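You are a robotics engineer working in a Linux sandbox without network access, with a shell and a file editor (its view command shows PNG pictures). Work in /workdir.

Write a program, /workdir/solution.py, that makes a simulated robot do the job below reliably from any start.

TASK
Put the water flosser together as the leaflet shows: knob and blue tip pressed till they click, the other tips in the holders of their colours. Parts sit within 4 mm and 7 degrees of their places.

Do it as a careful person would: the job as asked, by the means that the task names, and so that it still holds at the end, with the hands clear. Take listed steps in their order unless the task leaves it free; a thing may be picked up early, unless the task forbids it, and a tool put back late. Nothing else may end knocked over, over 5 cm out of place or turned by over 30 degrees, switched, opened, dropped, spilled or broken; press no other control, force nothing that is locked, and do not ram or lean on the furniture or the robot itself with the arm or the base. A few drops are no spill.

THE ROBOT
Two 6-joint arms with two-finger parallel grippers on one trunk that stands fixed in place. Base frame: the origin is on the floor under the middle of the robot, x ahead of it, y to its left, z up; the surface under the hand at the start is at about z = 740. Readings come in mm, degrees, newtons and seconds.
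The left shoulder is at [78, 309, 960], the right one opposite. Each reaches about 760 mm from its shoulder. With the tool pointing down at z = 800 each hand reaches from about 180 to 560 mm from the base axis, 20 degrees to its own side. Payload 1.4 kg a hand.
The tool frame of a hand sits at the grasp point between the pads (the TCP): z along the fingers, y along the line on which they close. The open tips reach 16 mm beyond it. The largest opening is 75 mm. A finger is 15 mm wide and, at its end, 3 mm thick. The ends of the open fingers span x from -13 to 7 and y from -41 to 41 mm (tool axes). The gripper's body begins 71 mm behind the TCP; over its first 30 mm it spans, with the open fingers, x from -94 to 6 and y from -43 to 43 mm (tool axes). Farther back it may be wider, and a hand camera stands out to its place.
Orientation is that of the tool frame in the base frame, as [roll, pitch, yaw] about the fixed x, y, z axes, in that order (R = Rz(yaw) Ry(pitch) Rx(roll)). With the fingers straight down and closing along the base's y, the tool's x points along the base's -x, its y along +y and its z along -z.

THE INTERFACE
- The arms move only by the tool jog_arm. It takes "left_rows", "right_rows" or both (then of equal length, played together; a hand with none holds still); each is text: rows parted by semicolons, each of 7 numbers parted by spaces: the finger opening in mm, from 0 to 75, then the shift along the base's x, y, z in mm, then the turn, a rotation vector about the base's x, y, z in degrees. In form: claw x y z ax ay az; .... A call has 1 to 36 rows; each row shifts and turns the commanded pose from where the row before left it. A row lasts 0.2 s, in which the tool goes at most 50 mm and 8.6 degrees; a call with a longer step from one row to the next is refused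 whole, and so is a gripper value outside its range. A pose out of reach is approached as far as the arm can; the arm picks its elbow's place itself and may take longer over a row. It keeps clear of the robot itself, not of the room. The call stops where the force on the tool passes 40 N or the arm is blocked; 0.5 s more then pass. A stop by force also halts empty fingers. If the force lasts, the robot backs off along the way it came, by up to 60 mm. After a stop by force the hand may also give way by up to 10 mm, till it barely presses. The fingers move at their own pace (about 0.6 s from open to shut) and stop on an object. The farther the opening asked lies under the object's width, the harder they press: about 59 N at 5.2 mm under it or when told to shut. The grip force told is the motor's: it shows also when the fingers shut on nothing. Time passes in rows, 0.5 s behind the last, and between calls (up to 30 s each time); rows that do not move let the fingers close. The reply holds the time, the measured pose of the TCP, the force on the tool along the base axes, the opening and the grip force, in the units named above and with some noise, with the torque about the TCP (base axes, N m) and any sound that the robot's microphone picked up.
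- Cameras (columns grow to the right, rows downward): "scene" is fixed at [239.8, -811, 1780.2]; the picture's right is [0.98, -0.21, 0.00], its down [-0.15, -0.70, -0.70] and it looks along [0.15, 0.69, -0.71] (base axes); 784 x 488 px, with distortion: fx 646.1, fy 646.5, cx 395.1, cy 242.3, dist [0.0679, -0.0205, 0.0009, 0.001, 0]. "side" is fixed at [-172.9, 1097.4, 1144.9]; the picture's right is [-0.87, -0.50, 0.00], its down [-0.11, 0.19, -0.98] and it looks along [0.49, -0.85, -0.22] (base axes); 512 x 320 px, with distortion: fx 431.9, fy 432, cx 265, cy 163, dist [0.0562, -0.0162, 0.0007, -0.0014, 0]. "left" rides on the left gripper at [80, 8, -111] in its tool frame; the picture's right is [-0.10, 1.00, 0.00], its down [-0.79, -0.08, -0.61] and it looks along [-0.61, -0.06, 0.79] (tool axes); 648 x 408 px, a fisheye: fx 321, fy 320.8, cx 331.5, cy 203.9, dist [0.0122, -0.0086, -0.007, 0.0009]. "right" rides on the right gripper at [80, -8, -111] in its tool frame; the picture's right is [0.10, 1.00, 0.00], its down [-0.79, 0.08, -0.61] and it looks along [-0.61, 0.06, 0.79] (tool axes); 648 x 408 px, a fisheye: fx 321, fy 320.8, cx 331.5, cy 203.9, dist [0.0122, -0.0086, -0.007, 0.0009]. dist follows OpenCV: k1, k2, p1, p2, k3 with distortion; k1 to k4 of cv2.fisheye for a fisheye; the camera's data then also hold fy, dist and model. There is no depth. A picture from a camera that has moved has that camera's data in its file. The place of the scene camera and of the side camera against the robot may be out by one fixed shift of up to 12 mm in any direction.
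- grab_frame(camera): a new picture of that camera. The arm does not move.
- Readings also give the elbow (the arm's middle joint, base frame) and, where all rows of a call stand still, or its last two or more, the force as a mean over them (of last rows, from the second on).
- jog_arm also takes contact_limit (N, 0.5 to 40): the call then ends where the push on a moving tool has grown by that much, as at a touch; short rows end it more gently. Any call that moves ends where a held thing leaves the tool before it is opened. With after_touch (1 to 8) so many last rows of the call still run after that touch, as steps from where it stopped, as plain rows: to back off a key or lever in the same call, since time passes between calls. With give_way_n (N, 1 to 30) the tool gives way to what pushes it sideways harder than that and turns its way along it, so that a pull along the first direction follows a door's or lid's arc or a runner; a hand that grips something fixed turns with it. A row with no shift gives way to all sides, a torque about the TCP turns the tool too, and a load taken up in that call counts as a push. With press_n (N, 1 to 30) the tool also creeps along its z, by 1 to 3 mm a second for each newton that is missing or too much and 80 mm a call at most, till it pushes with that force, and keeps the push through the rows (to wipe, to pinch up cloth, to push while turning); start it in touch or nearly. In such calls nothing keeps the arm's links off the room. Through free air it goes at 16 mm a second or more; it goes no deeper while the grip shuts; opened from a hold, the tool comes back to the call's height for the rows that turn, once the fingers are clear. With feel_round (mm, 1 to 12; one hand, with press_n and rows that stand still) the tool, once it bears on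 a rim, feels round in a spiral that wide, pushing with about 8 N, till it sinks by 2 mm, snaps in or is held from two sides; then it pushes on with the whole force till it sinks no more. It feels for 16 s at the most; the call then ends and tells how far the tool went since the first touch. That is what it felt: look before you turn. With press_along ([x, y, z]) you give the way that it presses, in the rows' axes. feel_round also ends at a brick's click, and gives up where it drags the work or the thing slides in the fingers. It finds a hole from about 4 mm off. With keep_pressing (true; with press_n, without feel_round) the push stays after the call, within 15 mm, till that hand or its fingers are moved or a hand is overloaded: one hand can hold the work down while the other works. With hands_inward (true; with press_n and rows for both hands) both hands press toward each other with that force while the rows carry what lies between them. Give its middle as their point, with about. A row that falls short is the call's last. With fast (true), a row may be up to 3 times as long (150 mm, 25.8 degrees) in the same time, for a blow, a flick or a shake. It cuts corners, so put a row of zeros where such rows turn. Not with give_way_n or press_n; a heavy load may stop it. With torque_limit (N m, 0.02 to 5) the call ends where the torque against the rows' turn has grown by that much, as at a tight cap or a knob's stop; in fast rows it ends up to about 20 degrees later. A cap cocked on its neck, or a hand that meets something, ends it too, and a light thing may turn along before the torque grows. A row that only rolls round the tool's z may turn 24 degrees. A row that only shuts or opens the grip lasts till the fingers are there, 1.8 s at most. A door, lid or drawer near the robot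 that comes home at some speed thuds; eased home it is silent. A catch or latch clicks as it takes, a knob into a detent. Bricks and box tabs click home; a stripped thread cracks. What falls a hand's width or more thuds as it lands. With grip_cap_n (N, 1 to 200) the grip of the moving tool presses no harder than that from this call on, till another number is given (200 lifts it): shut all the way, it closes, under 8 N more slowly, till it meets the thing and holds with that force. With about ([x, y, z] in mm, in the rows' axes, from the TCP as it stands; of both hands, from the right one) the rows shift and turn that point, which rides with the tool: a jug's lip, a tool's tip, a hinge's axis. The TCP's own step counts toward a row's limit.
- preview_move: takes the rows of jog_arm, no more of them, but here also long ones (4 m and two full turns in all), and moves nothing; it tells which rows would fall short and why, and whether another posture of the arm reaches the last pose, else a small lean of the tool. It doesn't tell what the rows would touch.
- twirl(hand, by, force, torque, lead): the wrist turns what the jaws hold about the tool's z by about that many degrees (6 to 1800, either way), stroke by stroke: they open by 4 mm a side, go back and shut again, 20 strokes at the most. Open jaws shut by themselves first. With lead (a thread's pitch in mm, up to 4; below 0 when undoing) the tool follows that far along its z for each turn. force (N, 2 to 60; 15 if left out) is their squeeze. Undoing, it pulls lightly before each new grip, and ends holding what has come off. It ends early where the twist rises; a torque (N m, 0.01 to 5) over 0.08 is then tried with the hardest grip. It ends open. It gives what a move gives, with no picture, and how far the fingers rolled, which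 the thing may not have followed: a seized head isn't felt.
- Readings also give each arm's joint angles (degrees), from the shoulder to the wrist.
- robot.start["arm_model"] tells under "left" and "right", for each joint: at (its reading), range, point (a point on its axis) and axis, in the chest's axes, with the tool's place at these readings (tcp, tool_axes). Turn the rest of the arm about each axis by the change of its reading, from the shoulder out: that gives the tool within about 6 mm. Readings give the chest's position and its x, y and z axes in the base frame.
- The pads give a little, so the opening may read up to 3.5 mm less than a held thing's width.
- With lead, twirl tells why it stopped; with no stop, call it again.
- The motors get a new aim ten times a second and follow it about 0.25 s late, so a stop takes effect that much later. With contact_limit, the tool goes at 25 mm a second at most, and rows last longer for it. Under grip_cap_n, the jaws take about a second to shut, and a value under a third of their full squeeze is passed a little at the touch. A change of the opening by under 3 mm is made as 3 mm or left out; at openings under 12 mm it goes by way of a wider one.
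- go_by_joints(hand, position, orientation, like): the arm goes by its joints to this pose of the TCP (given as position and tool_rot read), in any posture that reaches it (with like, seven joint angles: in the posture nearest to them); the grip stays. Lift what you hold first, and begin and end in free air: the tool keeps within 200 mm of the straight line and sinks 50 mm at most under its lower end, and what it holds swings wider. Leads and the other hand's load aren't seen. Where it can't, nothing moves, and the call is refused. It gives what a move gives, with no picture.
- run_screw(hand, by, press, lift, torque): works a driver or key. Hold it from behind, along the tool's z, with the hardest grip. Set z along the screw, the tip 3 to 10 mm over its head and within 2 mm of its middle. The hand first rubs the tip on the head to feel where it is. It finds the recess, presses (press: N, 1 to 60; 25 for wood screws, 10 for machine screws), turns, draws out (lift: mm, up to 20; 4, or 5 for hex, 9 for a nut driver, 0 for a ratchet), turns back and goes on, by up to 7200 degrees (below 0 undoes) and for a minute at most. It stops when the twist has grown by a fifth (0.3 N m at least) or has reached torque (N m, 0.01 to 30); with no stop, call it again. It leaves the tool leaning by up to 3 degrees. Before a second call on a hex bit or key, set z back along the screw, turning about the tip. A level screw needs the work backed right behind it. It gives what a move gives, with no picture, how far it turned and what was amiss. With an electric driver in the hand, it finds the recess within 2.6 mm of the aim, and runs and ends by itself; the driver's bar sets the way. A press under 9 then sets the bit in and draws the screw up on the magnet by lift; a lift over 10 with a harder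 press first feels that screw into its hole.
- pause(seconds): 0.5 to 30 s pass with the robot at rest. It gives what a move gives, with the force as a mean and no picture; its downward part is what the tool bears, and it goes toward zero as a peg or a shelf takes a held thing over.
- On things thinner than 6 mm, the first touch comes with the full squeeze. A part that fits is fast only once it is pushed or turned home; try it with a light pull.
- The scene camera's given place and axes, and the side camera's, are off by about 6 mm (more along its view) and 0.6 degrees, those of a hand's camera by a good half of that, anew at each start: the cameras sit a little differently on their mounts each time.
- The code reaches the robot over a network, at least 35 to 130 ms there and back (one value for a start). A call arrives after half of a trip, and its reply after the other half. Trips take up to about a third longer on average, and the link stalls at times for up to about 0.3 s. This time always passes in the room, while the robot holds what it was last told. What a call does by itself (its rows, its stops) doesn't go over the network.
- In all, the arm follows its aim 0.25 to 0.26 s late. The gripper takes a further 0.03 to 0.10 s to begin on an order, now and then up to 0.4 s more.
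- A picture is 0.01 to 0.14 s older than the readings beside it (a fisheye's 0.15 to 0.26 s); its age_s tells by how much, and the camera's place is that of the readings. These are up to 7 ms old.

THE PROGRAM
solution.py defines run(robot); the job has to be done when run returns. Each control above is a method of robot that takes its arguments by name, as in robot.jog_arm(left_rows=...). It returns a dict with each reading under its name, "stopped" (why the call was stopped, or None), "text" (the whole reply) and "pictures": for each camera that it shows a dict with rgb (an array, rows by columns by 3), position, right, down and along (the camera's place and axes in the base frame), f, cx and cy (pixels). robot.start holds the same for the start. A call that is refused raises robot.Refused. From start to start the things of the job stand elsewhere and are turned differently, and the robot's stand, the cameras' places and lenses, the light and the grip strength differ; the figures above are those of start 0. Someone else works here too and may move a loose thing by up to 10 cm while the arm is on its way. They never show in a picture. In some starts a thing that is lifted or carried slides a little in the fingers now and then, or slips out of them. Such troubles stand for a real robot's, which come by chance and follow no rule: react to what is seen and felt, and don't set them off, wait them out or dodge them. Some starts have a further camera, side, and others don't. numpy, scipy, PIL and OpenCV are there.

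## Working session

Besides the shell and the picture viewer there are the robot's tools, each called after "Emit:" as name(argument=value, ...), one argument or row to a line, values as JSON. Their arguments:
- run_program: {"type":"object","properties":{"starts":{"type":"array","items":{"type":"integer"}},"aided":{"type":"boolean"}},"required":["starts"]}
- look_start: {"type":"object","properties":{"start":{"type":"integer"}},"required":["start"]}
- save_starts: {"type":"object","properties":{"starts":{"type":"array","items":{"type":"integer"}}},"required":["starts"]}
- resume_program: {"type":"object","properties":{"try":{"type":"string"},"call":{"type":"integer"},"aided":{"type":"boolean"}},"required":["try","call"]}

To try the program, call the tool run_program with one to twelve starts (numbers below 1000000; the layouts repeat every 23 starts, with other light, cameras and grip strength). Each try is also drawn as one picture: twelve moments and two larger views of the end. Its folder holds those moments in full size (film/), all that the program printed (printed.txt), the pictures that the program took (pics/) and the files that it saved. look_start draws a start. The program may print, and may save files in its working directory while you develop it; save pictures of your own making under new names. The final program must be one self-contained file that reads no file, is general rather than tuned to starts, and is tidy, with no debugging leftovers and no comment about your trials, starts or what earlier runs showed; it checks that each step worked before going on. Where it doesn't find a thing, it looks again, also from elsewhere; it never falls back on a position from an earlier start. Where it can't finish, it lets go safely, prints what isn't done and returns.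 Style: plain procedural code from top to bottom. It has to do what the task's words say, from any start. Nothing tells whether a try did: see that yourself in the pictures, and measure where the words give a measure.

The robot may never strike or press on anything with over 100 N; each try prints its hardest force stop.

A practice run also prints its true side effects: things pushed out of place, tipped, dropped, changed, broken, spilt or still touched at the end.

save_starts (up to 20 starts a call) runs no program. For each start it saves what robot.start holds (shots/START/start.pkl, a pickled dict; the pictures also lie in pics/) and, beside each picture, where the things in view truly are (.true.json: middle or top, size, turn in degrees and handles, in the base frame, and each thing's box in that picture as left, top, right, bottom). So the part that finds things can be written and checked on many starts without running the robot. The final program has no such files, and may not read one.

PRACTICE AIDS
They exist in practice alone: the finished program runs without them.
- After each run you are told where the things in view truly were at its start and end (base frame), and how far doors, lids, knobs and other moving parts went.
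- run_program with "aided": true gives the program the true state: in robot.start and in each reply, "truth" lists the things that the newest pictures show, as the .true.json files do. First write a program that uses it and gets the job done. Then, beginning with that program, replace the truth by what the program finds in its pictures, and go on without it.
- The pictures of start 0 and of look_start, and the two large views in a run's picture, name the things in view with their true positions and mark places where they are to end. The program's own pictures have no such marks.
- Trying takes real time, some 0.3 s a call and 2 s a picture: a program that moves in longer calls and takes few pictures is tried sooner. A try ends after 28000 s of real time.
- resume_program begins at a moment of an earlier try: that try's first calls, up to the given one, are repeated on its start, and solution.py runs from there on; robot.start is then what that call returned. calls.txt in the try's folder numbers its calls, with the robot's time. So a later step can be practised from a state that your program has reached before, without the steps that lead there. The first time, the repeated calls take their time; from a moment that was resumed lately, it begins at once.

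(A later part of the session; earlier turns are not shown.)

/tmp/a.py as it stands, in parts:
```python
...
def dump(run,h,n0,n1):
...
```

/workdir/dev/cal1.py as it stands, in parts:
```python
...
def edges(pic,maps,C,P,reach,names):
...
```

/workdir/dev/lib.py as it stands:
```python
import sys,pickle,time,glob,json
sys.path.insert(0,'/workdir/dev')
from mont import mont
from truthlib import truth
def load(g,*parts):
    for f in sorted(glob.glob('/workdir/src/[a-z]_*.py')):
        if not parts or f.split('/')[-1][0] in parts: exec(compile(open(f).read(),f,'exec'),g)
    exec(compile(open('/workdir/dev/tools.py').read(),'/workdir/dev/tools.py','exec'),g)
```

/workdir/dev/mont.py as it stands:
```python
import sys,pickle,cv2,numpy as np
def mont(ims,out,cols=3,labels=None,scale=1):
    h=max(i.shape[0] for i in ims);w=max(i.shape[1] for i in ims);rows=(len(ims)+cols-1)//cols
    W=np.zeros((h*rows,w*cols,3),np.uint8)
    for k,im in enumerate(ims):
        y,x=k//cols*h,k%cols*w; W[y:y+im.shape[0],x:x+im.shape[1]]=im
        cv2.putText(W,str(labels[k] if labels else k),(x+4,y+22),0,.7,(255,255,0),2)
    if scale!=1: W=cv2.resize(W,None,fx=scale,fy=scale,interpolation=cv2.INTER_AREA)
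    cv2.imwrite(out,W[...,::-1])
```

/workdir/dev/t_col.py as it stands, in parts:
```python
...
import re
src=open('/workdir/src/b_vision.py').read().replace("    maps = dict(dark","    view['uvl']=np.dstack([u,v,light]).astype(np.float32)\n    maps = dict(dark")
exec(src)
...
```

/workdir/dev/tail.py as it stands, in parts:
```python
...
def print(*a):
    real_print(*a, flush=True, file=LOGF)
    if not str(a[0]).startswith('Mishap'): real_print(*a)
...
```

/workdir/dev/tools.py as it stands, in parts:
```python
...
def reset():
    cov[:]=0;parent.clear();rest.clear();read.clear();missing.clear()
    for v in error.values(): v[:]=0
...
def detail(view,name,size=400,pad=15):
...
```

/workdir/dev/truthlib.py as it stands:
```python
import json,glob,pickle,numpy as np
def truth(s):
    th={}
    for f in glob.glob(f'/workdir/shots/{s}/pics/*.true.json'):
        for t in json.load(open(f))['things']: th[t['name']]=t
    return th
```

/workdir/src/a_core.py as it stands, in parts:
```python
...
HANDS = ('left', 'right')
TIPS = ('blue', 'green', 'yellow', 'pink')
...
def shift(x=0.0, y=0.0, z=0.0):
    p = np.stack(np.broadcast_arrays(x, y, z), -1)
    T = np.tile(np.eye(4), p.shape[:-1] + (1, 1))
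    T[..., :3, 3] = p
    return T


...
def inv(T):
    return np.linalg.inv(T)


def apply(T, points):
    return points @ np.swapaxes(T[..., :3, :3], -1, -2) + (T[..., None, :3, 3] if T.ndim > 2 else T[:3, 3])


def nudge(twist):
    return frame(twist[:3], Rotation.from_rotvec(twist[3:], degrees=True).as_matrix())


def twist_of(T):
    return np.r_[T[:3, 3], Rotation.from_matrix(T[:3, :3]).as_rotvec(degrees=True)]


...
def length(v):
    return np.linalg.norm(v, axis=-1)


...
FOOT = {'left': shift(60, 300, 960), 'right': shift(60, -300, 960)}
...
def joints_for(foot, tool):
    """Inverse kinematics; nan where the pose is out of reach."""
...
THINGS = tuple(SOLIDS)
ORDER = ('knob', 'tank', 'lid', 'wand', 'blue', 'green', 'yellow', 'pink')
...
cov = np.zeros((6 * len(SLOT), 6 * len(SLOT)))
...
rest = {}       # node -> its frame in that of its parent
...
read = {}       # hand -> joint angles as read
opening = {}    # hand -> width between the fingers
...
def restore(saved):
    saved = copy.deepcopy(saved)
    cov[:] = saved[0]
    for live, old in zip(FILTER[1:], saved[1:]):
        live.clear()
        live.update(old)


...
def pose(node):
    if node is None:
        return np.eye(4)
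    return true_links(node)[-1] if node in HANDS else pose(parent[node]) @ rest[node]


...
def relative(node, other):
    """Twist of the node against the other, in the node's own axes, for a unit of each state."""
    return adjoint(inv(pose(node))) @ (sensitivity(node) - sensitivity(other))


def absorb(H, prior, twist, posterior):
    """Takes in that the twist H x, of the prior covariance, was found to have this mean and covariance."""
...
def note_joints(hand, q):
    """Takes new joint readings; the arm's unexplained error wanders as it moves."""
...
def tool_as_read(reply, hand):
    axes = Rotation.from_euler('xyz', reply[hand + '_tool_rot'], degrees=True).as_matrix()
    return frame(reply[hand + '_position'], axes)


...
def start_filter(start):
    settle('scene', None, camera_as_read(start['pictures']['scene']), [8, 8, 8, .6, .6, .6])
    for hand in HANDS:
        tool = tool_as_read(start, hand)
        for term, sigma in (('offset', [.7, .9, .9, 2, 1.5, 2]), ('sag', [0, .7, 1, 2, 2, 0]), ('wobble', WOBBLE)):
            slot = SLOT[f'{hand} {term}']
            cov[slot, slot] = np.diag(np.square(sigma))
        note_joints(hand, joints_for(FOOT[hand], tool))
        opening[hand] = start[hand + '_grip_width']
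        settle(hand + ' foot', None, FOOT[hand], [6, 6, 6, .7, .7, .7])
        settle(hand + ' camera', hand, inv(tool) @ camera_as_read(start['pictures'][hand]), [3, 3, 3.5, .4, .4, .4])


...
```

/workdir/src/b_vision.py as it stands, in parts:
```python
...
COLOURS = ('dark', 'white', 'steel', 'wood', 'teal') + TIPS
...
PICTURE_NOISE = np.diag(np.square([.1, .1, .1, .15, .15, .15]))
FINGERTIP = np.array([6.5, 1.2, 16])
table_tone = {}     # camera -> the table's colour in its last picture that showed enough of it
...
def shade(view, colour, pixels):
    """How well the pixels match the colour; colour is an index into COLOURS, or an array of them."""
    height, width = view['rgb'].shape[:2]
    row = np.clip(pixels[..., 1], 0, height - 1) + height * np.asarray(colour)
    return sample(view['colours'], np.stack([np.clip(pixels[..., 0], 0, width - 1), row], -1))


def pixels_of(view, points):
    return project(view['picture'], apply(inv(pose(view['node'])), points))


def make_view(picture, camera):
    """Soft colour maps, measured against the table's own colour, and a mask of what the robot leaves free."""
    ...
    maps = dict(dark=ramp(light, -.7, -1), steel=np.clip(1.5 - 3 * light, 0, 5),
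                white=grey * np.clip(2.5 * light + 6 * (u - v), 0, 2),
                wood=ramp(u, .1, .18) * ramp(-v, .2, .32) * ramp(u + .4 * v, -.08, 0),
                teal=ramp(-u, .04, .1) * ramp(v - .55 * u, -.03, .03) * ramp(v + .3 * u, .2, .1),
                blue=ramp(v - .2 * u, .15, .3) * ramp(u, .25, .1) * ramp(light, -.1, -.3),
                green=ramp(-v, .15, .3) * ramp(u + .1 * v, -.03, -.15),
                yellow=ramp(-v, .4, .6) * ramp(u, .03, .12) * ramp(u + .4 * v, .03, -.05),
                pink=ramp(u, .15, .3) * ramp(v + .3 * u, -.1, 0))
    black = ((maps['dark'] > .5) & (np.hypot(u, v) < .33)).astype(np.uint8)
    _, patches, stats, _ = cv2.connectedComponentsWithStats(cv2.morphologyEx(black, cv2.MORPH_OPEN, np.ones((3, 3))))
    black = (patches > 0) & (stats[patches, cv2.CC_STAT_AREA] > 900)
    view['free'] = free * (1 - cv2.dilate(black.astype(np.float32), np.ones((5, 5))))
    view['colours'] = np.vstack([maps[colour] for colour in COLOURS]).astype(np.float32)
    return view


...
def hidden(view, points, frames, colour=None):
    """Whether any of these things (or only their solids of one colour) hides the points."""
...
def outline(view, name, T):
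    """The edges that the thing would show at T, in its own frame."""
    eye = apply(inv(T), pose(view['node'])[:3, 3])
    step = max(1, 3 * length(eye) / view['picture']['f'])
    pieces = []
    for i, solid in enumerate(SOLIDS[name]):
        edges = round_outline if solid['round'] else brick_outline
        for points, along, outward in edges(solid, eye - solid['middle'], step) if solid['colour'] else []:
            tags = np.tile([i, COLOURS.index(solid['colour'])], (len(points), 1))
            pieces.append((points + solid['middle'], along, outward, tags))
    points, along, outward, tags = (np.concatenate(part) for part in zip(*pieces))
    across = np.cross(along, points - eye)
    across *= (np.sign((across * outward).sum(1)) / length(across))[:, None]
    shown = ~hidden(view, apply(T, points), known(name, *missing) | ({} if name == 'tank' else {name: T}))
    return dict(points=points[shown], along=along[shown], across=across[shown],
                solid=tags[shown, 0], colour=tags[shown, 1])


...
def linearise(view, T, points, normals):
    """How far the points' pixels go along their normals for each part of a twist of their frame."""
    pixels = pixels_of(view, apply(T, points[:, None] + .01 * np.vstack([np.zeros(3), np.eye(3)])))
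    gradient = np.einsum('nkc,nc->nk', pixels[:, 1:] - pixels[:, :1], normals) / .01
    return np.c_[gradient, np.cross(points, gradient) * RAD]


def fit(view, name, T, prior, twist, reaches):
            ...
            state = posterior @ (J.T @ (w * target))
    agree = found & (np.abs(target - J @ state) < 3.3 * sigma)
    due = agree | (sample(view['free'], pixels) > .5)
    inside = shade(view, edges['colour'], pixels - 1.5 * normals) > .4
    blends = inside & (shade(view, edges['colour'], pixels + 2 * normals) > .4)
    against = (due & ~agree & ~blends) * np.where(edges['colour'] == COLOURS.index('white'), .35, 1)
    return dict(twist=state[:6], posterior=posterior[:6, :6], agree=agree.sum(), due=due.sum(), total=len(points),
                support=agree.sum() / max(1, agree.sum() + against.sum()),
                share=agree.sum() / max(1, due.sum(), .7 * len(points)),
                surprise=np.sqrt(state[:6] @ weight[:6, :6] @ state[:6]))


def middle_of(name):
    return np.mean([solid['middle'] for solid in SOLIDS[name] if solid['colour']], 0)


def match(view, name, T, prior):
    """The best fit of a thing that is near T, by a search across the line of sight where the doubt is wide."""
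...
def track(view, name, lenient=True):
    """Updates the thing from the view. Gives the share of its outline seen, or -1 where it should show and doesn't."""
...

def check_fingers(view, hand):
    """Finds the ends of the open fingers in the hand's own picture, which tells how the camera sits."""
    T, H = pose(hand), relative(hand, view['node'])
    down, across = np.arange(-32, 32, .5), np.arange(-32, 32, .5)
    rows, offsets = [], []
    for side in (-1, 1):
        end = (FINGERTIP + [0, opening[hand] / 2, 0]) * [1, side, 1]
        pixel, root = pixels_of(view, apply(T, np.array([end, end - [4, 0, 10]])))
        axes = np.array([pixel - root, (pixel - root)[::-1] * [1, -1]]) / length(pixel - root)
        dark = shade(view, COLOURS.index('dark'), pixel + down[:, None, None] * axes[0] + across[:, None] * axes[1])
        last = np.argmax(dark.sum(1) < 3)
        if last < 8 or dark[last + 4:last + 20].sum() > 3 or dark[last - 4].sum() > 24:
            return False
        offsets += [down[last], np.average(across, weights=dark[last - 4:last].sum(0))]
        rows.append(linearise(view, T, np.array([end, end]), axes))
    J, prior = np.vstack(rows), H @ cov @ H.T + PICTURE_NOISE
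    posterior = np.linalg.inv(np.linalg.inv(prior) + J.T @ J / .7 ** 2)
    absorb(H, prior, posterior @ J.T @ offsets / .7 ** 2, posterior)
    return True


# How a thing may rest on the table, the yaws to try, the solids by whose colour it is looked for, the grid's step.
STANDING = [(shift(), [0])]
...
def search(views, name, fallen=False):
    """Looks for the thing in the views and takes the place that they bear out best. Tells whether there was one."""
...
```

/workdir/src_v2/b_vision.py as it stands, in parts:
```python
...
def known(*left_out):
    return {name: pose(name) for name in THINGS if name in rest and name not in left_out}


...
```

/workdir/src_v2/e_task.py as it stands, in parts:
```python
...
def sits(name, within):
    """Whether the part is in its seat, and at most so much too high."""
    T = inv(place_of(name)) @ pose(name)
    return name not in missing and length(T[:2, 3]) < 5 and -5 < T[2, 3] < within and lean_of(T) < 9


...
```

View /workdir/pics/m.png

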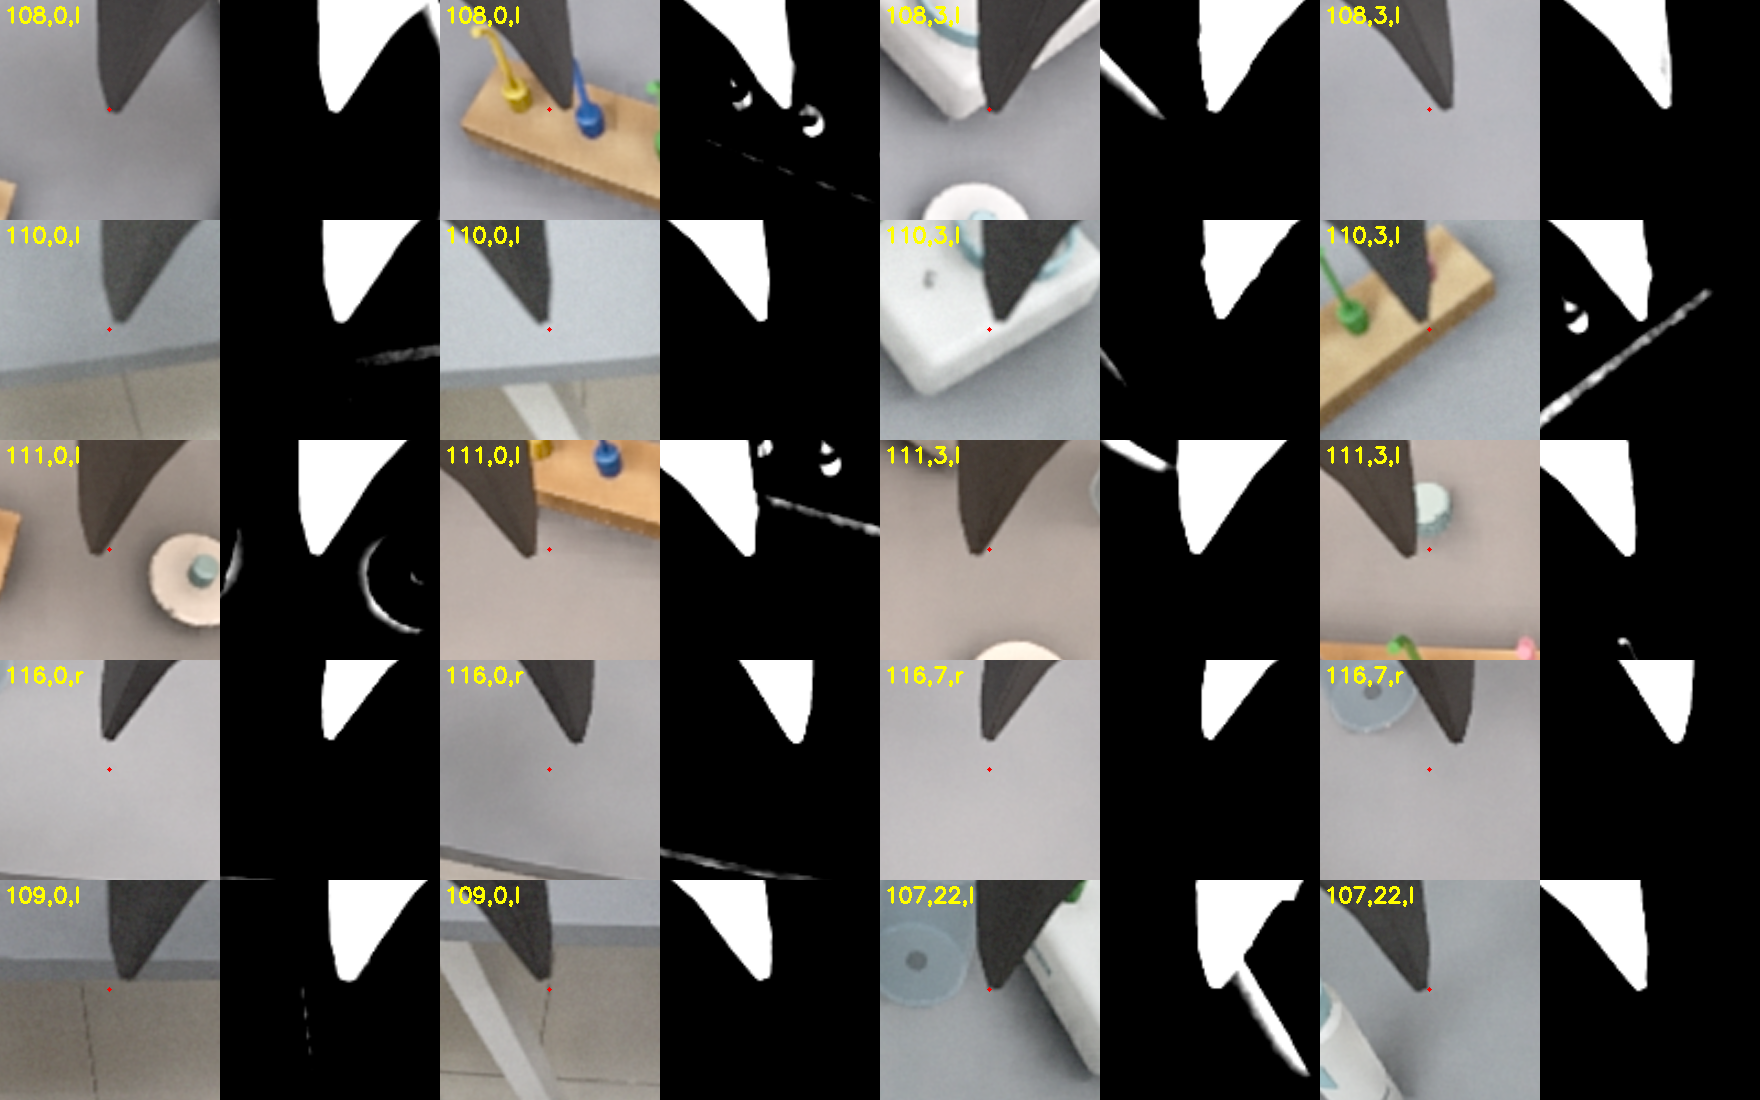

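```bash
cd /workdir; cp -r src src_v3; python - <<'E'
import re
p='src/b_vision.py'; s=open(p).read()
a=s.index('def check_fingers'); b=s.index('# How a thing may rest')
s=s[:a]+'''def find_fingertip(view, pixel, axes):
    """How far the finger's dark, wedge-shaped end lies from the pixel, along it and across; None if unclear."""
    grid = np.mgrid[-40:40:.5, -40:40:.5]
    dark = shade(view, COLOURS.index('dark'), pixel + np.moveaxis(grid, 0, -1) @ axes)
    down, across = np.mgrid[-9:5:.5, -8:8.5:.5]
    wedge = ramp(np.minimum(-down, 2.2 - .42 * down - np.abs(across)), -1, 1).astype(np.float32)
    misfit = cv2.matchTemplate(dark, wedge, cv2.TM_SQDIFF) / wedge.size
    i, j = np.unravel_index(misfit.argmin(), misfit.shape)
    return grid[:, i, j] - [down[0, 0], across[0, 0]] if misfit[i, j] < .04 else None


def check_fingers(view, hand):
    """Finds the ends of the open fingers in the hand's own picture, which tells how the camera sits."""
    T, H = pose(hand), relative(hand, view['node'])
    rows, offsets = [], []
    for side in (-1, 1):
        end = (FINGERTIP + [0, opening[hand] / 2, 0]) * [1, side, 1]
        pixel, root = pixels_of(view, apply(T, np.array([end, end - [4, 0, 10]])))
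        axes = np.array([pixel - root, (pixel - root)[::-1] * [1, -1]]) / length(pixel - root)
        offsets.append(find_fingertip(view, pixel, axes))
        rows.append(linearise(view, T, np.array([end, end]), axes))
    if any(offset is None for offset in offsets):
        return
    J, offsets, prior = np.vstack(rows), np.concatenate(offsets), H @ cov @ H.T + PICTURE_NOISE
    spread = J @ prior @ J.T + .7 ** 2 * np.eye(4)
    if offsets @ np.linalg.solve(spread, offsets) < 36:
        gain = prior @ J.T @ np.linalg.inv(spread)
        absorb(H, prior, gain @ offsets, prior - gain @ J @ prior)


'''+s[b:]
open(p,'w').write(s)
p='src/a_core.py'; s=open(p).read(); s=s.replace('[3, 3, 3.5, .4, .4, .4]','[3, 3, 5, .4, .4, .4]'); open(p,'w').write(s)
E
cd dev; cat > x6.py <<'E'
from lib import *
load(globals(),'a','b')
data=[]
for d in sorted(glob.glob('/workdir/runs/02[23]_*')+glob.glob('/workdir/runs/017_*')):
    log=pickle.load(open(d+'/log.pkl','rb'))[0]; reset(); table_tone.clear(); start_filter(log[0][2])
    for n,(name,k,r) in enumerate(log):
        if name!='grab_frame':
            for h in HANDS: note_joints(h,joints_for(FOOT[h],tool_as_read(r,h))); opening[h]=r[h+'_grip_width']
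        for hand in HANDS:
            if hand in r.get('pictures',{}) and opening[hand]>74.5 and (name=='start' or name=='grab_frame'):
                view=make_view(r['pictures'][hand],hand); T=pose(hand)
                for side in (-1,1):
                    end = (FINGERTIP + [0, opening[hand] / 2, 0]) * [1, side, 1]
                    pixel, root = pixels_of(view, apply(T, np.array([end, end - [4, 0, 10]])))
                    axes = np.array([pixel - root, (pixel - root)[::-1] * [1, -1]]) / length(pixel - root)
                    grid = np.mgrid[-40:40:.5, -40:40:.5]
                    data.append((d[-3:],hand,side,n,shade(view, 0, pixel + np.moveaxis(grid, 0, -1) @ axes)))
pickle.dump(data,open('/tmp/fing.pkl','wb')); print(len(data))
E
python x6.py; cat > x7.py <<'E'
import pickle,cv2,numpy as np,collections
from mont import mont
ramp=lambda x,a,b:np.clip((x-a)/(b-a),0,1)
data=pickle.load(open('/tmp/fing.pkl','rb'))
grid = np.mgrid[-40:40:.5, -40:40:.5]; down, across = np.mgrid[-9:5:.5, -8:8.5:.5]
wedge = ramp(np.minimum(-down, 2.2 - .42 * down - np.abs(across)), -1, 1).astype(np.float32)
G=collections.defaultdict(list); avg=collections.defaultdict(list); old=[]
for st,hand,side,n,dark in data:
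    m=cv2.matchTemplate(dark, wedge, cv2.TM_SQDIFF) / wedge.size; i,j=np.unravel_index(m.argmin(),m.shape)
    p=grid[:,i,j]-[-9,-8]; G[st,hand,side].append((*p,m[i,j]))
    if m[i,j]<.04:
        avg[hand,side].append(dark[i:i+28,j:j+33])
        last=np.argmax(dark.sum(1)<3)
        if last>8 and dark[last:].sum()<2 and dark[last-4].sum()<24: old.append([grid[0,last,0]-p[0],np.average(grid[1,0],weights=dark[last-4:last].sum(0))-p[1],side,hand=='left'])
E=[]
for k,v in G.items():
    v=np.array(v); good=v[:,2]<.04
    if good.sum()>2: E+=list(np.c_[np.abs(v[:,:2]-np.median(v[good,:2],0)).max(1),v[:,2]])
E=np.array(E)
for lo,hi in ((0,.01),(.01,.02),(.02,.03),(.03,.04),(.04,.06),(.06,1)):
    s=E[(E[:,1]>=lo)&(E[:,1]<hi),0]; print(lo,hi,len(s),s.mean().round(2) if len(s) else 0,np.sort(s)[-6:])
old=np.array(old)
for h in (0,1):
  for sd in (-1,1): print(h,sd,old[(old[:,2]==sd)&(old[:,3]==h),:2].mean(0))
mont([cv2.resize(np.dstack([x*255]*3).astype(np.uint8),None,fx=8,fy=8) for x in [wedge]+[np.mean(v,0) for v in avg.values()]],'/workdir/pics/m.png',cols=5)
E
python x7.py
```

```text
344
0 0.01 175 0.22 [1.   1.   1.   1.   1.   1.75]
0.01 0.02 107 0.25 [0.75 1.   1.   1.   1.   1.5 ]
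0.02 0.03 8 0.44 [0.5 0.5 0.5 0.5 0.5 1. ]
0.03 0.04 12 0.27 [0.   0.   0.25 0.5  1.   1.5 ]
0.04 0.06 8 0.56 [0.  0.5 0.5 0.5 1.  2. ]
0.06 1 2 0.75 [0.5 1. ]
0 -1 [ 0.72222222 -0.32311207]
0 1 [0.17142857 0.0956876 ]
1 -1 [1.9047619 1.3966891]
1 1 [0.625      0.90137041]
```

View /workdir/pics/m.png

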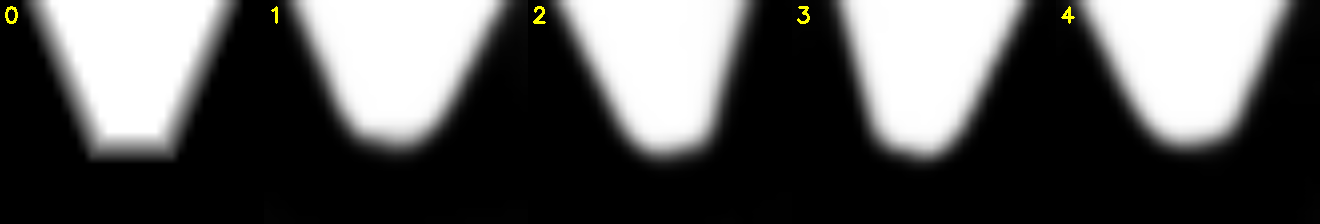

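```bash
cd /workdir; sed -i 's/wedge = ramp(np.minimum(-down, 2.2 - .42 \* down - np.abs(across)), -1, 1)/wedge = ramp(np.minimum(-.4 - down, 2 - .42 * down - np.abs(across)), -1, 1)/' src/b_vision.py; cd dev; cat > x8.py <<'E'
from lib import *
import re,collections
load(globals(),'a','b')
S=collections.defaultdict(list); D=[]
for d in sorted(glob.glob('/workdir/runs/02[23]_*')):
    log,states,ev=pickle.load(open(d+'/log.pkl','rb')); txt=open(d+'/log.txt').read()
    dr=[]
    for n,cam,s in states:
        par=s[0][1]; dr.append(np.abs([s[6][h] for h in HANDS]).max(0))
        for name in THINGS:
            if par.get(name)==cam and cam in HANDS and name in s[0][2]:
                line=re.search(r'^\[%d\] look %s ([^|\n]*)'%(n,cam),txt,re.M).group(1)
                m=re.search(name[:3]+r':([-0-9.]+)',line); S[name if name not in TIPS else 'tip'].append((float(m.group(1)) if m else 0,d[-3:],n))
    print(d[-3:],np.max(dr,0))
for k,v in S.items():
    a=np.array([x[0] for x in v]); print(k,len(a),collections.Counter(np.sort(a).tolist()))
    print('   ',collections.Counter(x[1] for x in v if x[0]<.35), [x[1:] for x in v if x[0]<.35 and x[1]!='116'][:14])
E
python x8.py
```

```text
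124 [0.23 0.49 0.5  0.39 0.17 0.26]
126 [0.17 0.57 0.81 0.58 0.21 0.1 ]
106 [0.29 0.57 0.57 0.62 0.36 0.21]
107 [0.13 0.52 0.52 0.26 0.09 0.15]
108 [0.2  1.   1.09 0.58 0.28 0.51]
109 [0.22 0.75 0.73 0.73 0.44 0.44]
110 [0.19 0.67 0.63 1.18 0.26 0.19]
111 [0.44 0.85 1.48 1.12 0.3  0.57]
112 [0.13 0.56 0.68 0.85 0.27 0.16]
113 [0.39 0.55 0.51 0.89 0.28 0.27]
114 [0.23 0.48 0.5  0.76 0.25 0.29]
115 [0.22 0.59 0.62 0.47 0.24 0.14]
116 [0.13 3.69 1.8  4.98 0.81 0.45]
117 [0.2  0.54 0.61 0.54 0.43 0.17]
knob 104 Counter({0.7: 25, 0.8: 23, 0.6: 13, 0.5: 12, 0.4: 10, 0.0: 9, 0.3: 7, 0.9: 4, 0.2: 1})
    Counter({'106': 5, '109': 3, '116': 3, '114': 2, '126': 1, '112': 1, '113': 1, '117': 1}) [('126', 44), ('106', 44), ('106', 54), ('106', 60), ('106', 72), ('106', 75), ('109', 139), ('109', 141), ('109', 149), ('112', 29), ('113', 54), ('114', 20), ('114', 24), ('117', 55)]
tank 163 Counter({0.7: 46, 0.0: 45, 0.8: 30, 0.6: 17, 0.9: 17, 0.4: 5, 1.0: 2, -1.0: 1})
    Counter({'116': 36, '126': 4, '106': 4, '124': 1, '109': 1}) [('124', 76), ('126', 92), ('126', 98), ('126', 100), ('126', 103), ('106', 113), ('106', 121), ('106', 124), ('106', 127), ('109', 199)]
lid 95 Counter({0.6: 24, 0.7: 17, 0.9: 14, 0.5: 12, 0.8: 11, 0.0: 6, 0.4: 6, 0.3: 5})
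    Counter({'126': 5, '112': 5, '113': 1}) [('126', 125), ('126', 128), ('126', 131), ('126', 137), ('126', 139), ('112', 120), ('112', 123), ('112', 126), ('112', 134), ('112', 154), ('113', 140)]
wand 90 Counter({0.5: 26, 0.4: 25, 0.0: 16, 0.3: 11, 0.6: 11, 0.2: 1})
    Counter({'106': 6, '113': 5, '112': 4, '110': 3, '124': 2, '126': 2, '108': 2, '109': 1, '114': 1, '115': 1, '117': 1}) [('124', 138), ('124', 155), ('126', 157), ('126', 179), ('106', 192), ('106', 196), ('106', 199), ('106', 202), ('106', 206), ('106', 209), ('108', 351), ('108', 371), ('109', 494), ('110', 196)]
tip 374 Counter({0.8: 140, 0.7: 92, 0.6: 48, 0.5: 31, 0.0: 22, 0.4: 20, 0.9: 13, 0.3: 5, -1.0: 1, 0.1: 1, 0.2: 1})
    Counter({'108': 7, '124': 6, '115': 6, '111': 4, '114': 4, '117': 2, '126': 1}) [('124', 239), ('124', 270), ('124', 274), ('124', 276), ('124', 279), ('124', 363), ('126', 353), ('108', 471), ('108', 473), ('108', 475), ('108', 478), ('108', 481), ('108', 485), ('108', 488)]
base 19 Counter({0.8: 9, 0.7: 4, 0.9: 4, 0.0: 1, 0.6: 1})
    Counter({'109': 1}) [('109', 95)]
```

```bash
cd /workdir/dev; cat > det2.py <<'E'
# det2.py RUN:START,name,call .. : enlarged fit details over several runs
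from lib import *
load(globals(),'a','b')
ims=[];lab=[]
for a in sys.argv[1:]:
    run,name,n=a.split(','); n=int(n); r,_,st=run.partition(':'); d=glob.glob('/workdir/runs/%03d_start%s'%(int(r),st or '*'))[0]
    log,states,ev=pickle.load(open(d+'/log.pkl','rb')); off=max(s[0] for s in states)-max(i for i,l in enumerate(log) if l[0]=='grab_frame')
    _,cam,s=[x for x in states if x[0]==n][0]
    restore(s[0]); read.update(s[1]); opening.update(s[2]); table_tone.update(s[3])
    v=make_view(log[n-off][2]['pictures'][cam],cam)
    ims.append(detail(v,name,460,25)); lab.append(a)
    T=pose(name);H=relative(name,v['node']); m=match(v,name,T,H@cov@H.T+PICTURE_NOISE); print(a,{k:float(np.round(m[k],2)) for k in ('agree','due','total','support','share','surprise')})
mont(ims,'/workdir/pics/m.png',cols=4,labels=lab)
E
python det2.py 22:126,tank,98 23:106,tank,121 22:126,lid,128 23:112,lid,123 23:106,wand,199 22:124,wand,155 23:108,yellow,475 22:124,green,274 23:106,knob,60 23:109,knob,141 23:108,wand,351 22:126,pink,353
```

```text
22:126,tank,98 {'agree': 86.0, 'due': 177.0, 'total': 233.0, 'support': 0.49, 'share': 0.49, 'surprise': 2.27}
23:106,tank,121 {'agree': 106.0, 'due': 182.0, 'total': 228.0, 'support': 0.62, 'share': 0.58, 'surprise': 2.41}
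22:126,lid,128 {'agree': 27.0, 'due': 115.0, 'total': 162.0, 'support': 0.49, 'share': 0.23, 'surprise': 2.76}
23:112,lid,123 {'agree': 36.0, 'due': 146.0, 'total': 179.0, 'support': 0.57, 'share': 0.25, 'surprise': 3.21}
23:106,wand,199 {'agree': 39.0, 'due': 95.0, 'total': 181.0, 'support': 0.66, 'share': 0.31, 'surprise': 3.36}
22:124,wand,155 {'agree': 30.0, 'due': 59.0, 'total': 141.0, 'support': 0.59, 'share': 0.3, 'surprise': 1.15}
23:108,yellow,475 {'agree': 38.0, 'due': 117.0, 'total': 131.0, 'support': 0.34, 'share': 0.32, 'surprise': 4.13}
22:124,green,274 {'agree': 44.0, 'due': 74.0, 'total': 74.0, 'support': 0.86, 'share': 0.59, 'surprise': 0.7}
23:106,knob,60 {'agree': 14.0, 'due': 44.0, 'total': 86.0, 'support': 0.93, 'share': 0.23, 'surprise': 4.75}
23:109,knob,141 {'agree': 17.0, 'due': 17.0, 'total': 79.0, 'support': 1.0, 'share': 0.31, 'surprise': 0.6}
23:108,wand,351 {'agree': 34.0, 'due': 109.0, 'total': 185.0, 'support': 0.53, 'share': 0.26, 'surprise': 1.34}
22:126,pink,353 {'agree': 16.0, 'due': 44.0, 'total': 76.0, 'support': 0.89, 'share': 0.3, 'surprise': 1.14}
```

View /workdir/pics/m.png

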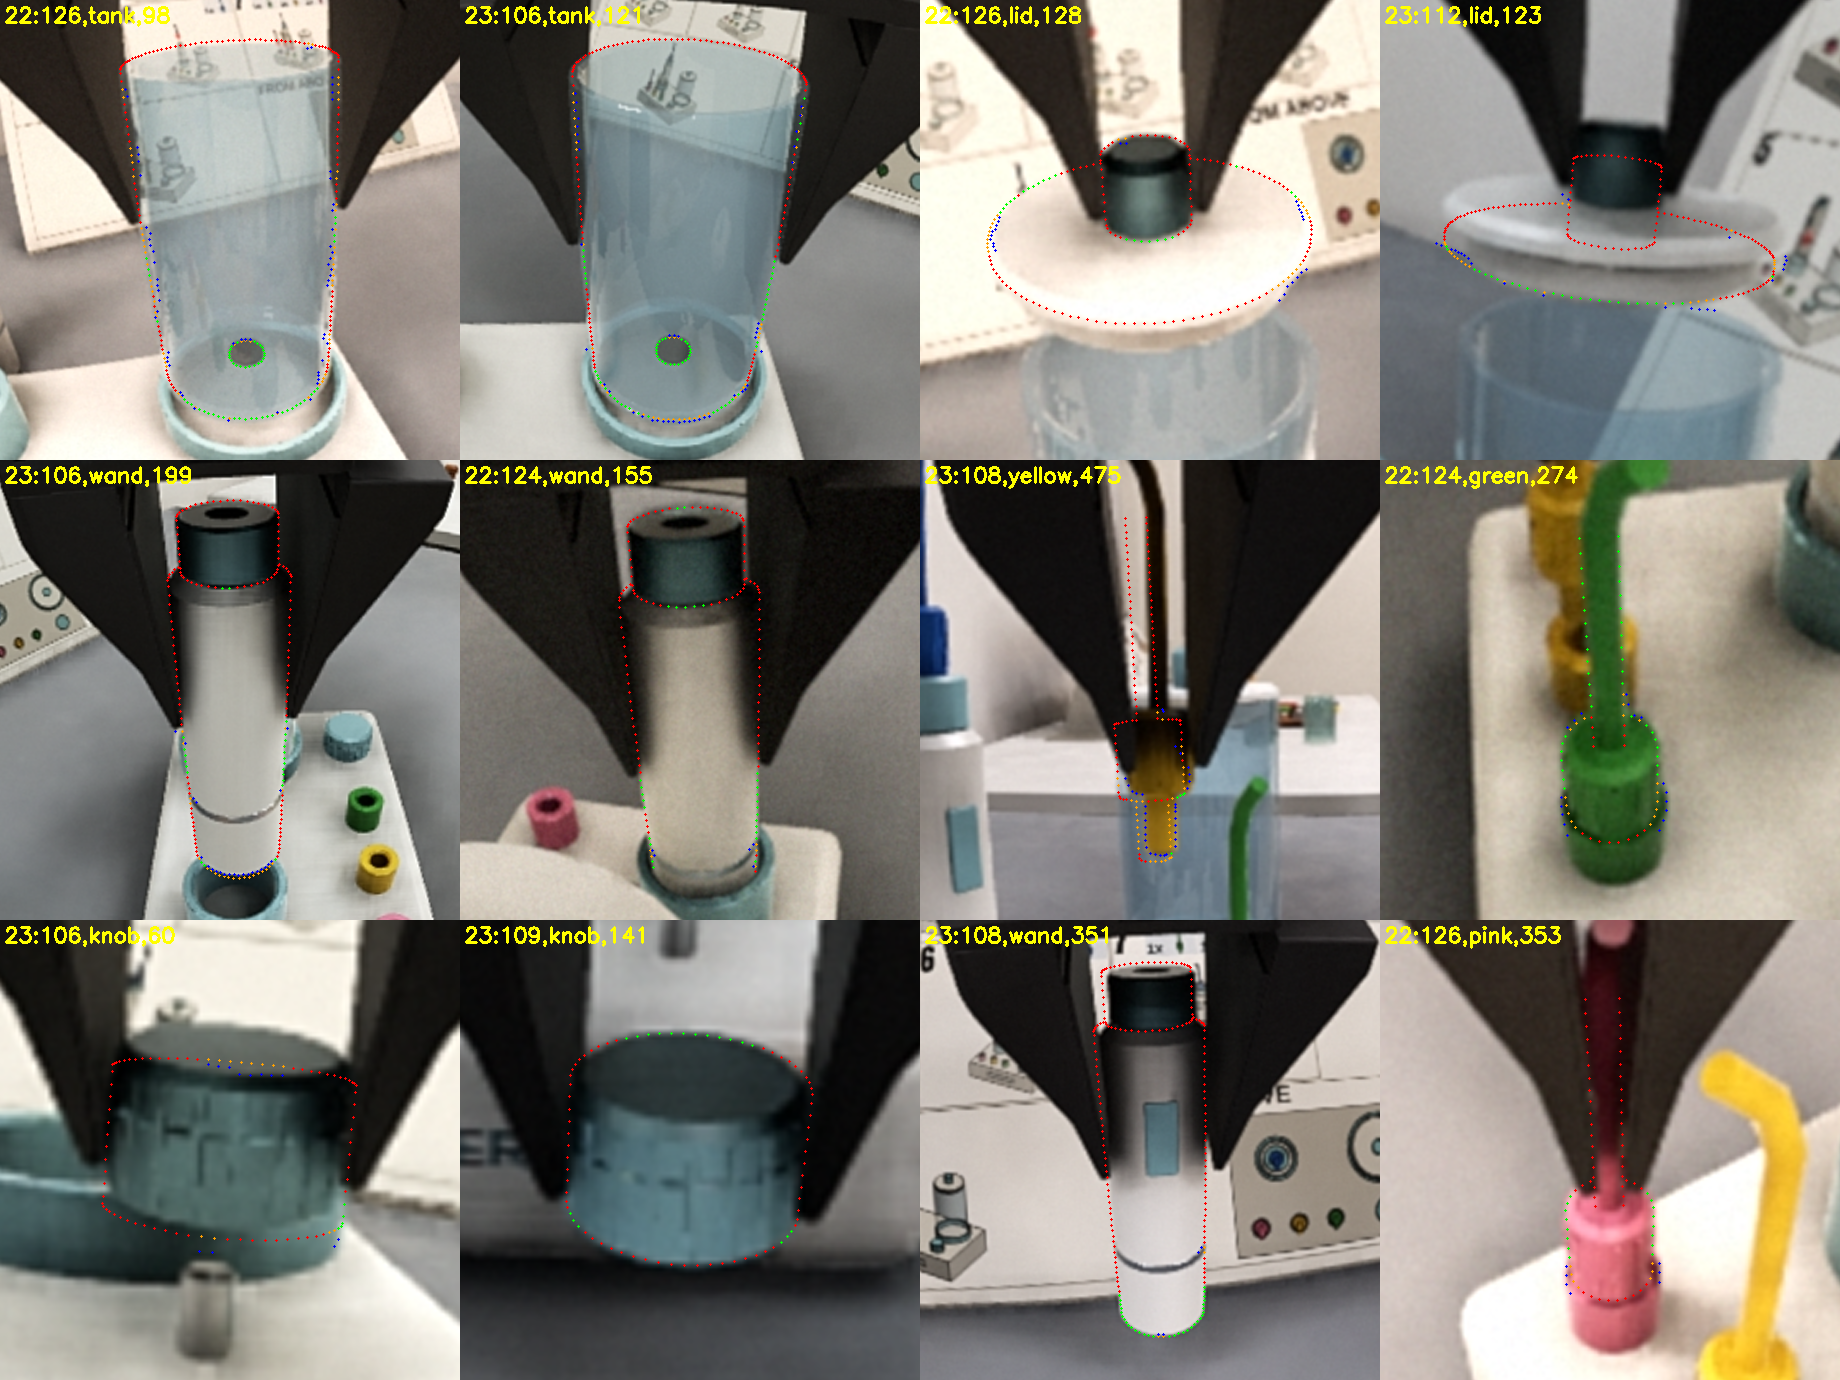

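```bash
cd /workdir/dev; cat > x9.py <<'E'
from lib import *
import re,collections
load(globals(),'a','b')
for d in sorted(glob.glob('/workdir/runs/02[23]_*')):
    log,states,ev=pickle.load(open(d+'/log.pkl','rb')); txt=open(d+'/log.txt').read(); last={}; out=[]
    for n,cam,s in states:
        par,rs=s[0][1],s[0][2]; now={}
        for name in ORDER:
            if par.get(name) in HANDS and name in rs:
                T=inv(rs[par[name]+' camera'])@rs[name]; now[name]=T
                if name in last:
                    a,b=(apply(X,middle_of(name)) for X in (last[name],T)); dd=b-a; sight=a/length(a); lat=length(dd-sight*(dd@sight)); ang=np.degrees(np.arccos(min(1,last[name][:3,2]@T[:3,2])))
                    if length(dd)>2.5 or ang>4:
                        line=re.search(r'^\[%d\] look %s ([^|\n]*)'%(n,cam),txt,re.M).group(1); m=re.search(name[:3]+r':([-0-9.]+)',line)
                        out.append('%s@%d%s lat%.0f dep%.0f a%.0f s%s'%(name,n,cam[0],lat,dd@sight,ang,m and m.group(1)))
        last=now
    print(d[-3:],'; '.join(out))
E
python x9.py
```

```text
124 pink@336l lat1 dep4 a3 s0.5; pink@342s lat1 dep-4 a4 s0.7
126 tank@86l lat4 dep2 a1 s0.7; tank@87s lat0 dep-3 a1 s0.8
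106 knob@46r lat3 dep1 a7 s0.8; knob@49s lat0 dep-4 a0 s0.5; knob@66r lat2 dep1 a4 s0.5; wand@201s lat4 dep-1 a1 s0.3; wand@202l lat3 dep0 a0 s0.3
107 
108 yellow@476s lat3 dep1 a6 s0.6
109 tank@249l lat3 dep-3 a4 s0.7; tank@255l lat4 dep-1 a2 s0.8; tank@300l lat0 dep-3 a2 s0.7; tank@334s lat2 dep-8 a4 s0.6; tank@335l lat2 dep2 a1 s0.7; tank@351s lat6 dep-2 a3 s0.6; tank@352l lat6 dep3 a2 s0.7; lid@436s lat7 dep2 a4 s0.4; lid@437r lat6 dep1 a3 s0.5
110 wand@198l lat5 dep0 a3 s0.4; green@301s lat4 dep1 a1 s0.7; green@303l lat5 dep2 a1 s0.8; green@306l lat0 dep-3 a0 s0.8
111 lid@279s lat5 dep-1 a1 s0.7; lid@281l lat5 dep-1 a2 s0.7; yellow@490l lat3 dep-0 a3 s0.6
112 lid@121s lat6 dep3 a0 s0.6; lid@125s lat6 dep1 a2 s0.5
113 
114 
115 
116 tank@118s lat3 dep-9 a4 s0.5; tank@119r lat3 dep0 a1 sNone; tank@168s lat3 dep-4 a1 s0.5
117 lid@154s lat2 dep3 a1 s0.9; wand@207s lat2 dep-5 a1 s0.6; yellow@331s lat6 dep-1 a4 s0.6; yellow@332l lat7 dep0 a1 s0.8
```

```bash
cd /workdir; python - <<'E'
p='src/b_vision.py'; s=open(p).read()
s=s.replace('''    black = ((maps['dark'] > .5) & (np.hypot(u, v) < .33)).astype(np.uint8)
''','''    shaded_teal = cv2.GaussianBlur(u, (0, 0), 1.5) < -.13
    black = ((maps['dark'] > .5) & (np.hypot(u, v) < .33) & ~shaded_teal).astype(np.uint8)
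''')
s=s.replace('''    shown = ~hidden(view, apply(T, points), known(name, *missing) | ({} if name == 'tank' else {name: T}))
    return dict(points=points[shown], along=along[shown], across=across[shown],
                solid=tags[shown, 0], colour=tags[shown, 1])
''','''    facing = ~hidden(view, apply(T, points), {} if name == 'tank' else {name: T})
    shown = facing & ~hidden(view, apply(T, points), known(name, *missing))
    return dict(points=points[shown], along=along[shown], across=across[shown],
                solid=tags[shown, 0], colour=tags[shown, 1], whole=facing.sum())
''')
s=s.replace("share=agree.sum() / max(1, due.sum(), .7 * len(points)),","share=agree.sum() / max(1, due.sum(), .7 * edges['whole']),")
open(p,'w').write(s)
E
cd dev; cat > mk_held.py <<'E'
from lib import *
load(globals(),'a','b')
out=[]
for d in sorted(glob.glob('/workdir/runs/02[23]_*')):
    log,states,ev=pickle.load(open(d+'/log.pkl','rb')); runs=[]; cur=None
    for n,cam,s in states:
        par,rs=s[0][1],s[0][2]; h=[m for m in ORDER if par.get(m) in HANDS and m in rs]
        if not h: cur=None; continue
        if cur is None or cur[0]!=h[0]: cur=(h[0],[]); runs.append(cur)
        if cam==par[h[0]]: cur[1].append((n,cam,s))
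    for name,L in runs:
        if name=='tank' and d[-3:] in('116','109'): continue
        Ts=[inv(s[0][2][cam+' camera'])@s[0][2][name] for n,cam,s in L]
        M=Ts[0]@nudge(np.median([twist_of(inv(Ts[0])@T) for T in Ts],0))
        for n,cam,s in L[1::2]:
            s[0][2][name]=s[0][2][cam+' camera']@M
            out.append((d[-3:],n,name,cam,s[:4],log[n][2]['pictures'][cam]))
pickle.dump(out,open('/tmp/held.pkl','wb')); print(len(out))
E
python mk_held.py; cat > t_held.py <<'E'
from lib import *
import collections
load(globals(),'a','b')
data=pickle.load(open('/tmp/held.pkl','rb')); rng=np.random.default_rng(0); R=collections.defaultdict(list)
part=int(sys.argv[1]); t0=time.time()
for st,n,name,cam,s,pic in data[part::2]:
    restore(s[0]); read.update(s[1]); opening.update(s[2]); table_tone.update(s[3]); v=make_view(pic,cam)
    T0=pose(name); m=apply(T0,middle_of(name)*[1,1,.3]); sight=m-pose(v['node'])[:3,3]; sight/=length(sight)
    def err():
        d=apply(pose(name),middle_of(name)*[1,1,.3])-m; return length(d-sight*(d@sight))
    sh=track(v,name); e=err(); row=[sh,e]
    most={'knob':7,'lid':7}.get(name,28 if opening[cam]<8 or opening[cam]>20 else 10)
    for lo,hi in ((3,7),(most/2,most)):
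        restore(s[0]); tool=pose(cam); P=shift(*tool[:3,3])
        T=shift(z=rng.uniform(lo,hi))@P@nudge(np.r_[0,0,0,tool[:3,1]*rng.normal()*4])@inv(P)@T0
        rest[name]=inv(tool)@T; sh=track(v,name); row+=[sh,err()]
    R[name if name not in TIPS else 'tip'].append((st,n,*row))
for k,L in R.items():
    a=np.array([x[2:] for x in L]); f=lambda i:'ok %.2f wrong %.2f unseen %.2f'%(((a[:,i]>0)&(a[:,i+1]<2.5)).mean(),((a[:,i]>0)&(a[:,i+1]>=2.5)).mean(),(a[:,i]<=0).mean())
    print('%-5s n%3d share %.2f |'%(k,len(a),a[:,0].mean()),f(0),'|',f(2),'|',f(4),[x[:2] for x in L if x[3]>2.5][:5])
print(time.time()-t0)
E
export OMP_NUM_THREADS=1 OPENBLAS_NUM_THREADS=1; python t_held.py 0 > /tmp/h0 & python t_held.py 1; wait; cat /tmp/h0
```

```text
349
knob  n 23 share 0.70 | ok 1.00 wrong 0.00 unseen 0.00 | ok 0.91 wrong 0.04 unseen 0.04 | ok 0.91 wrong 0.04 unseen 0.04 []
tank  n 21 share 0.64 | ok 0.81 wrong 0.05 unseen 0.14 | ok 0.57 wrong 0.10 unseen 0.33 | ok 0.00 wrong 0.76 unseen 0.24 [('126', 84)]
lid   n 21 share 0.64 | ok 0.95 wrong 0.00 unseen 0.05 | ok 0.90 wrong 0.00 unseen 0.10 | ok 0.95 wrong 0.00 unseen 0.05 []
wand  n 24 share 0.35 | ok 0.67 wrong 0.04 unseen 0.29 | ok 0.42 wrong 0.21 unseen 0.38 | ok 0.00 wrong 0.79 unseen 0.21 [('108', 371)]
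tip   n 85 share 0.63 | ok 0.94 wrong 0.00 unseen 0.06 | ok 0.66 wrong 0.25 unseen 0.09 | ok 0.04 wrong 0.01 unseen 0.95 []
26.855043411254883
knob  n 24 share 0.65 | ok 0.96 wrong 0.00 unseen 0.04 | ok 0.83 wrong 0.04 unseen 0.12 | ok 0.88 wrong 0.04 unseen 0.08 []
tank  n 18 share 0.67 | ok 0.89 wrong 0.00 unseen 0.11 | ok 0.72 wrong 0.06 unseen 0.22 | ok 0.00 wrong 0.72 unseen 0.28 []
lid   n 24 share 0.64 | ok 1.00 wrong 0.00 unseen 0.00 | ok 0.92 wrong 0.00 unseen 0.08 | ok 0.96 wrong 0.00 unseen 0.04 []
wand  n 19 share 0.46 | ok 0.95 wrong 0.00 unseen 0.05 | ok 0.42 wrong 0.26 unseen 0.32 | ok 0.00 wrong 0.84 unseen 0.16 []
tip   n 90 share 0.65 | ok 0.94 wrong 0.00 unseen 0.06 | ok 0.76 wrong 0.17 unseen 0.08 | ok 0.04 wrong 0.02 unseen 0.93 []
26.168906211853027
```

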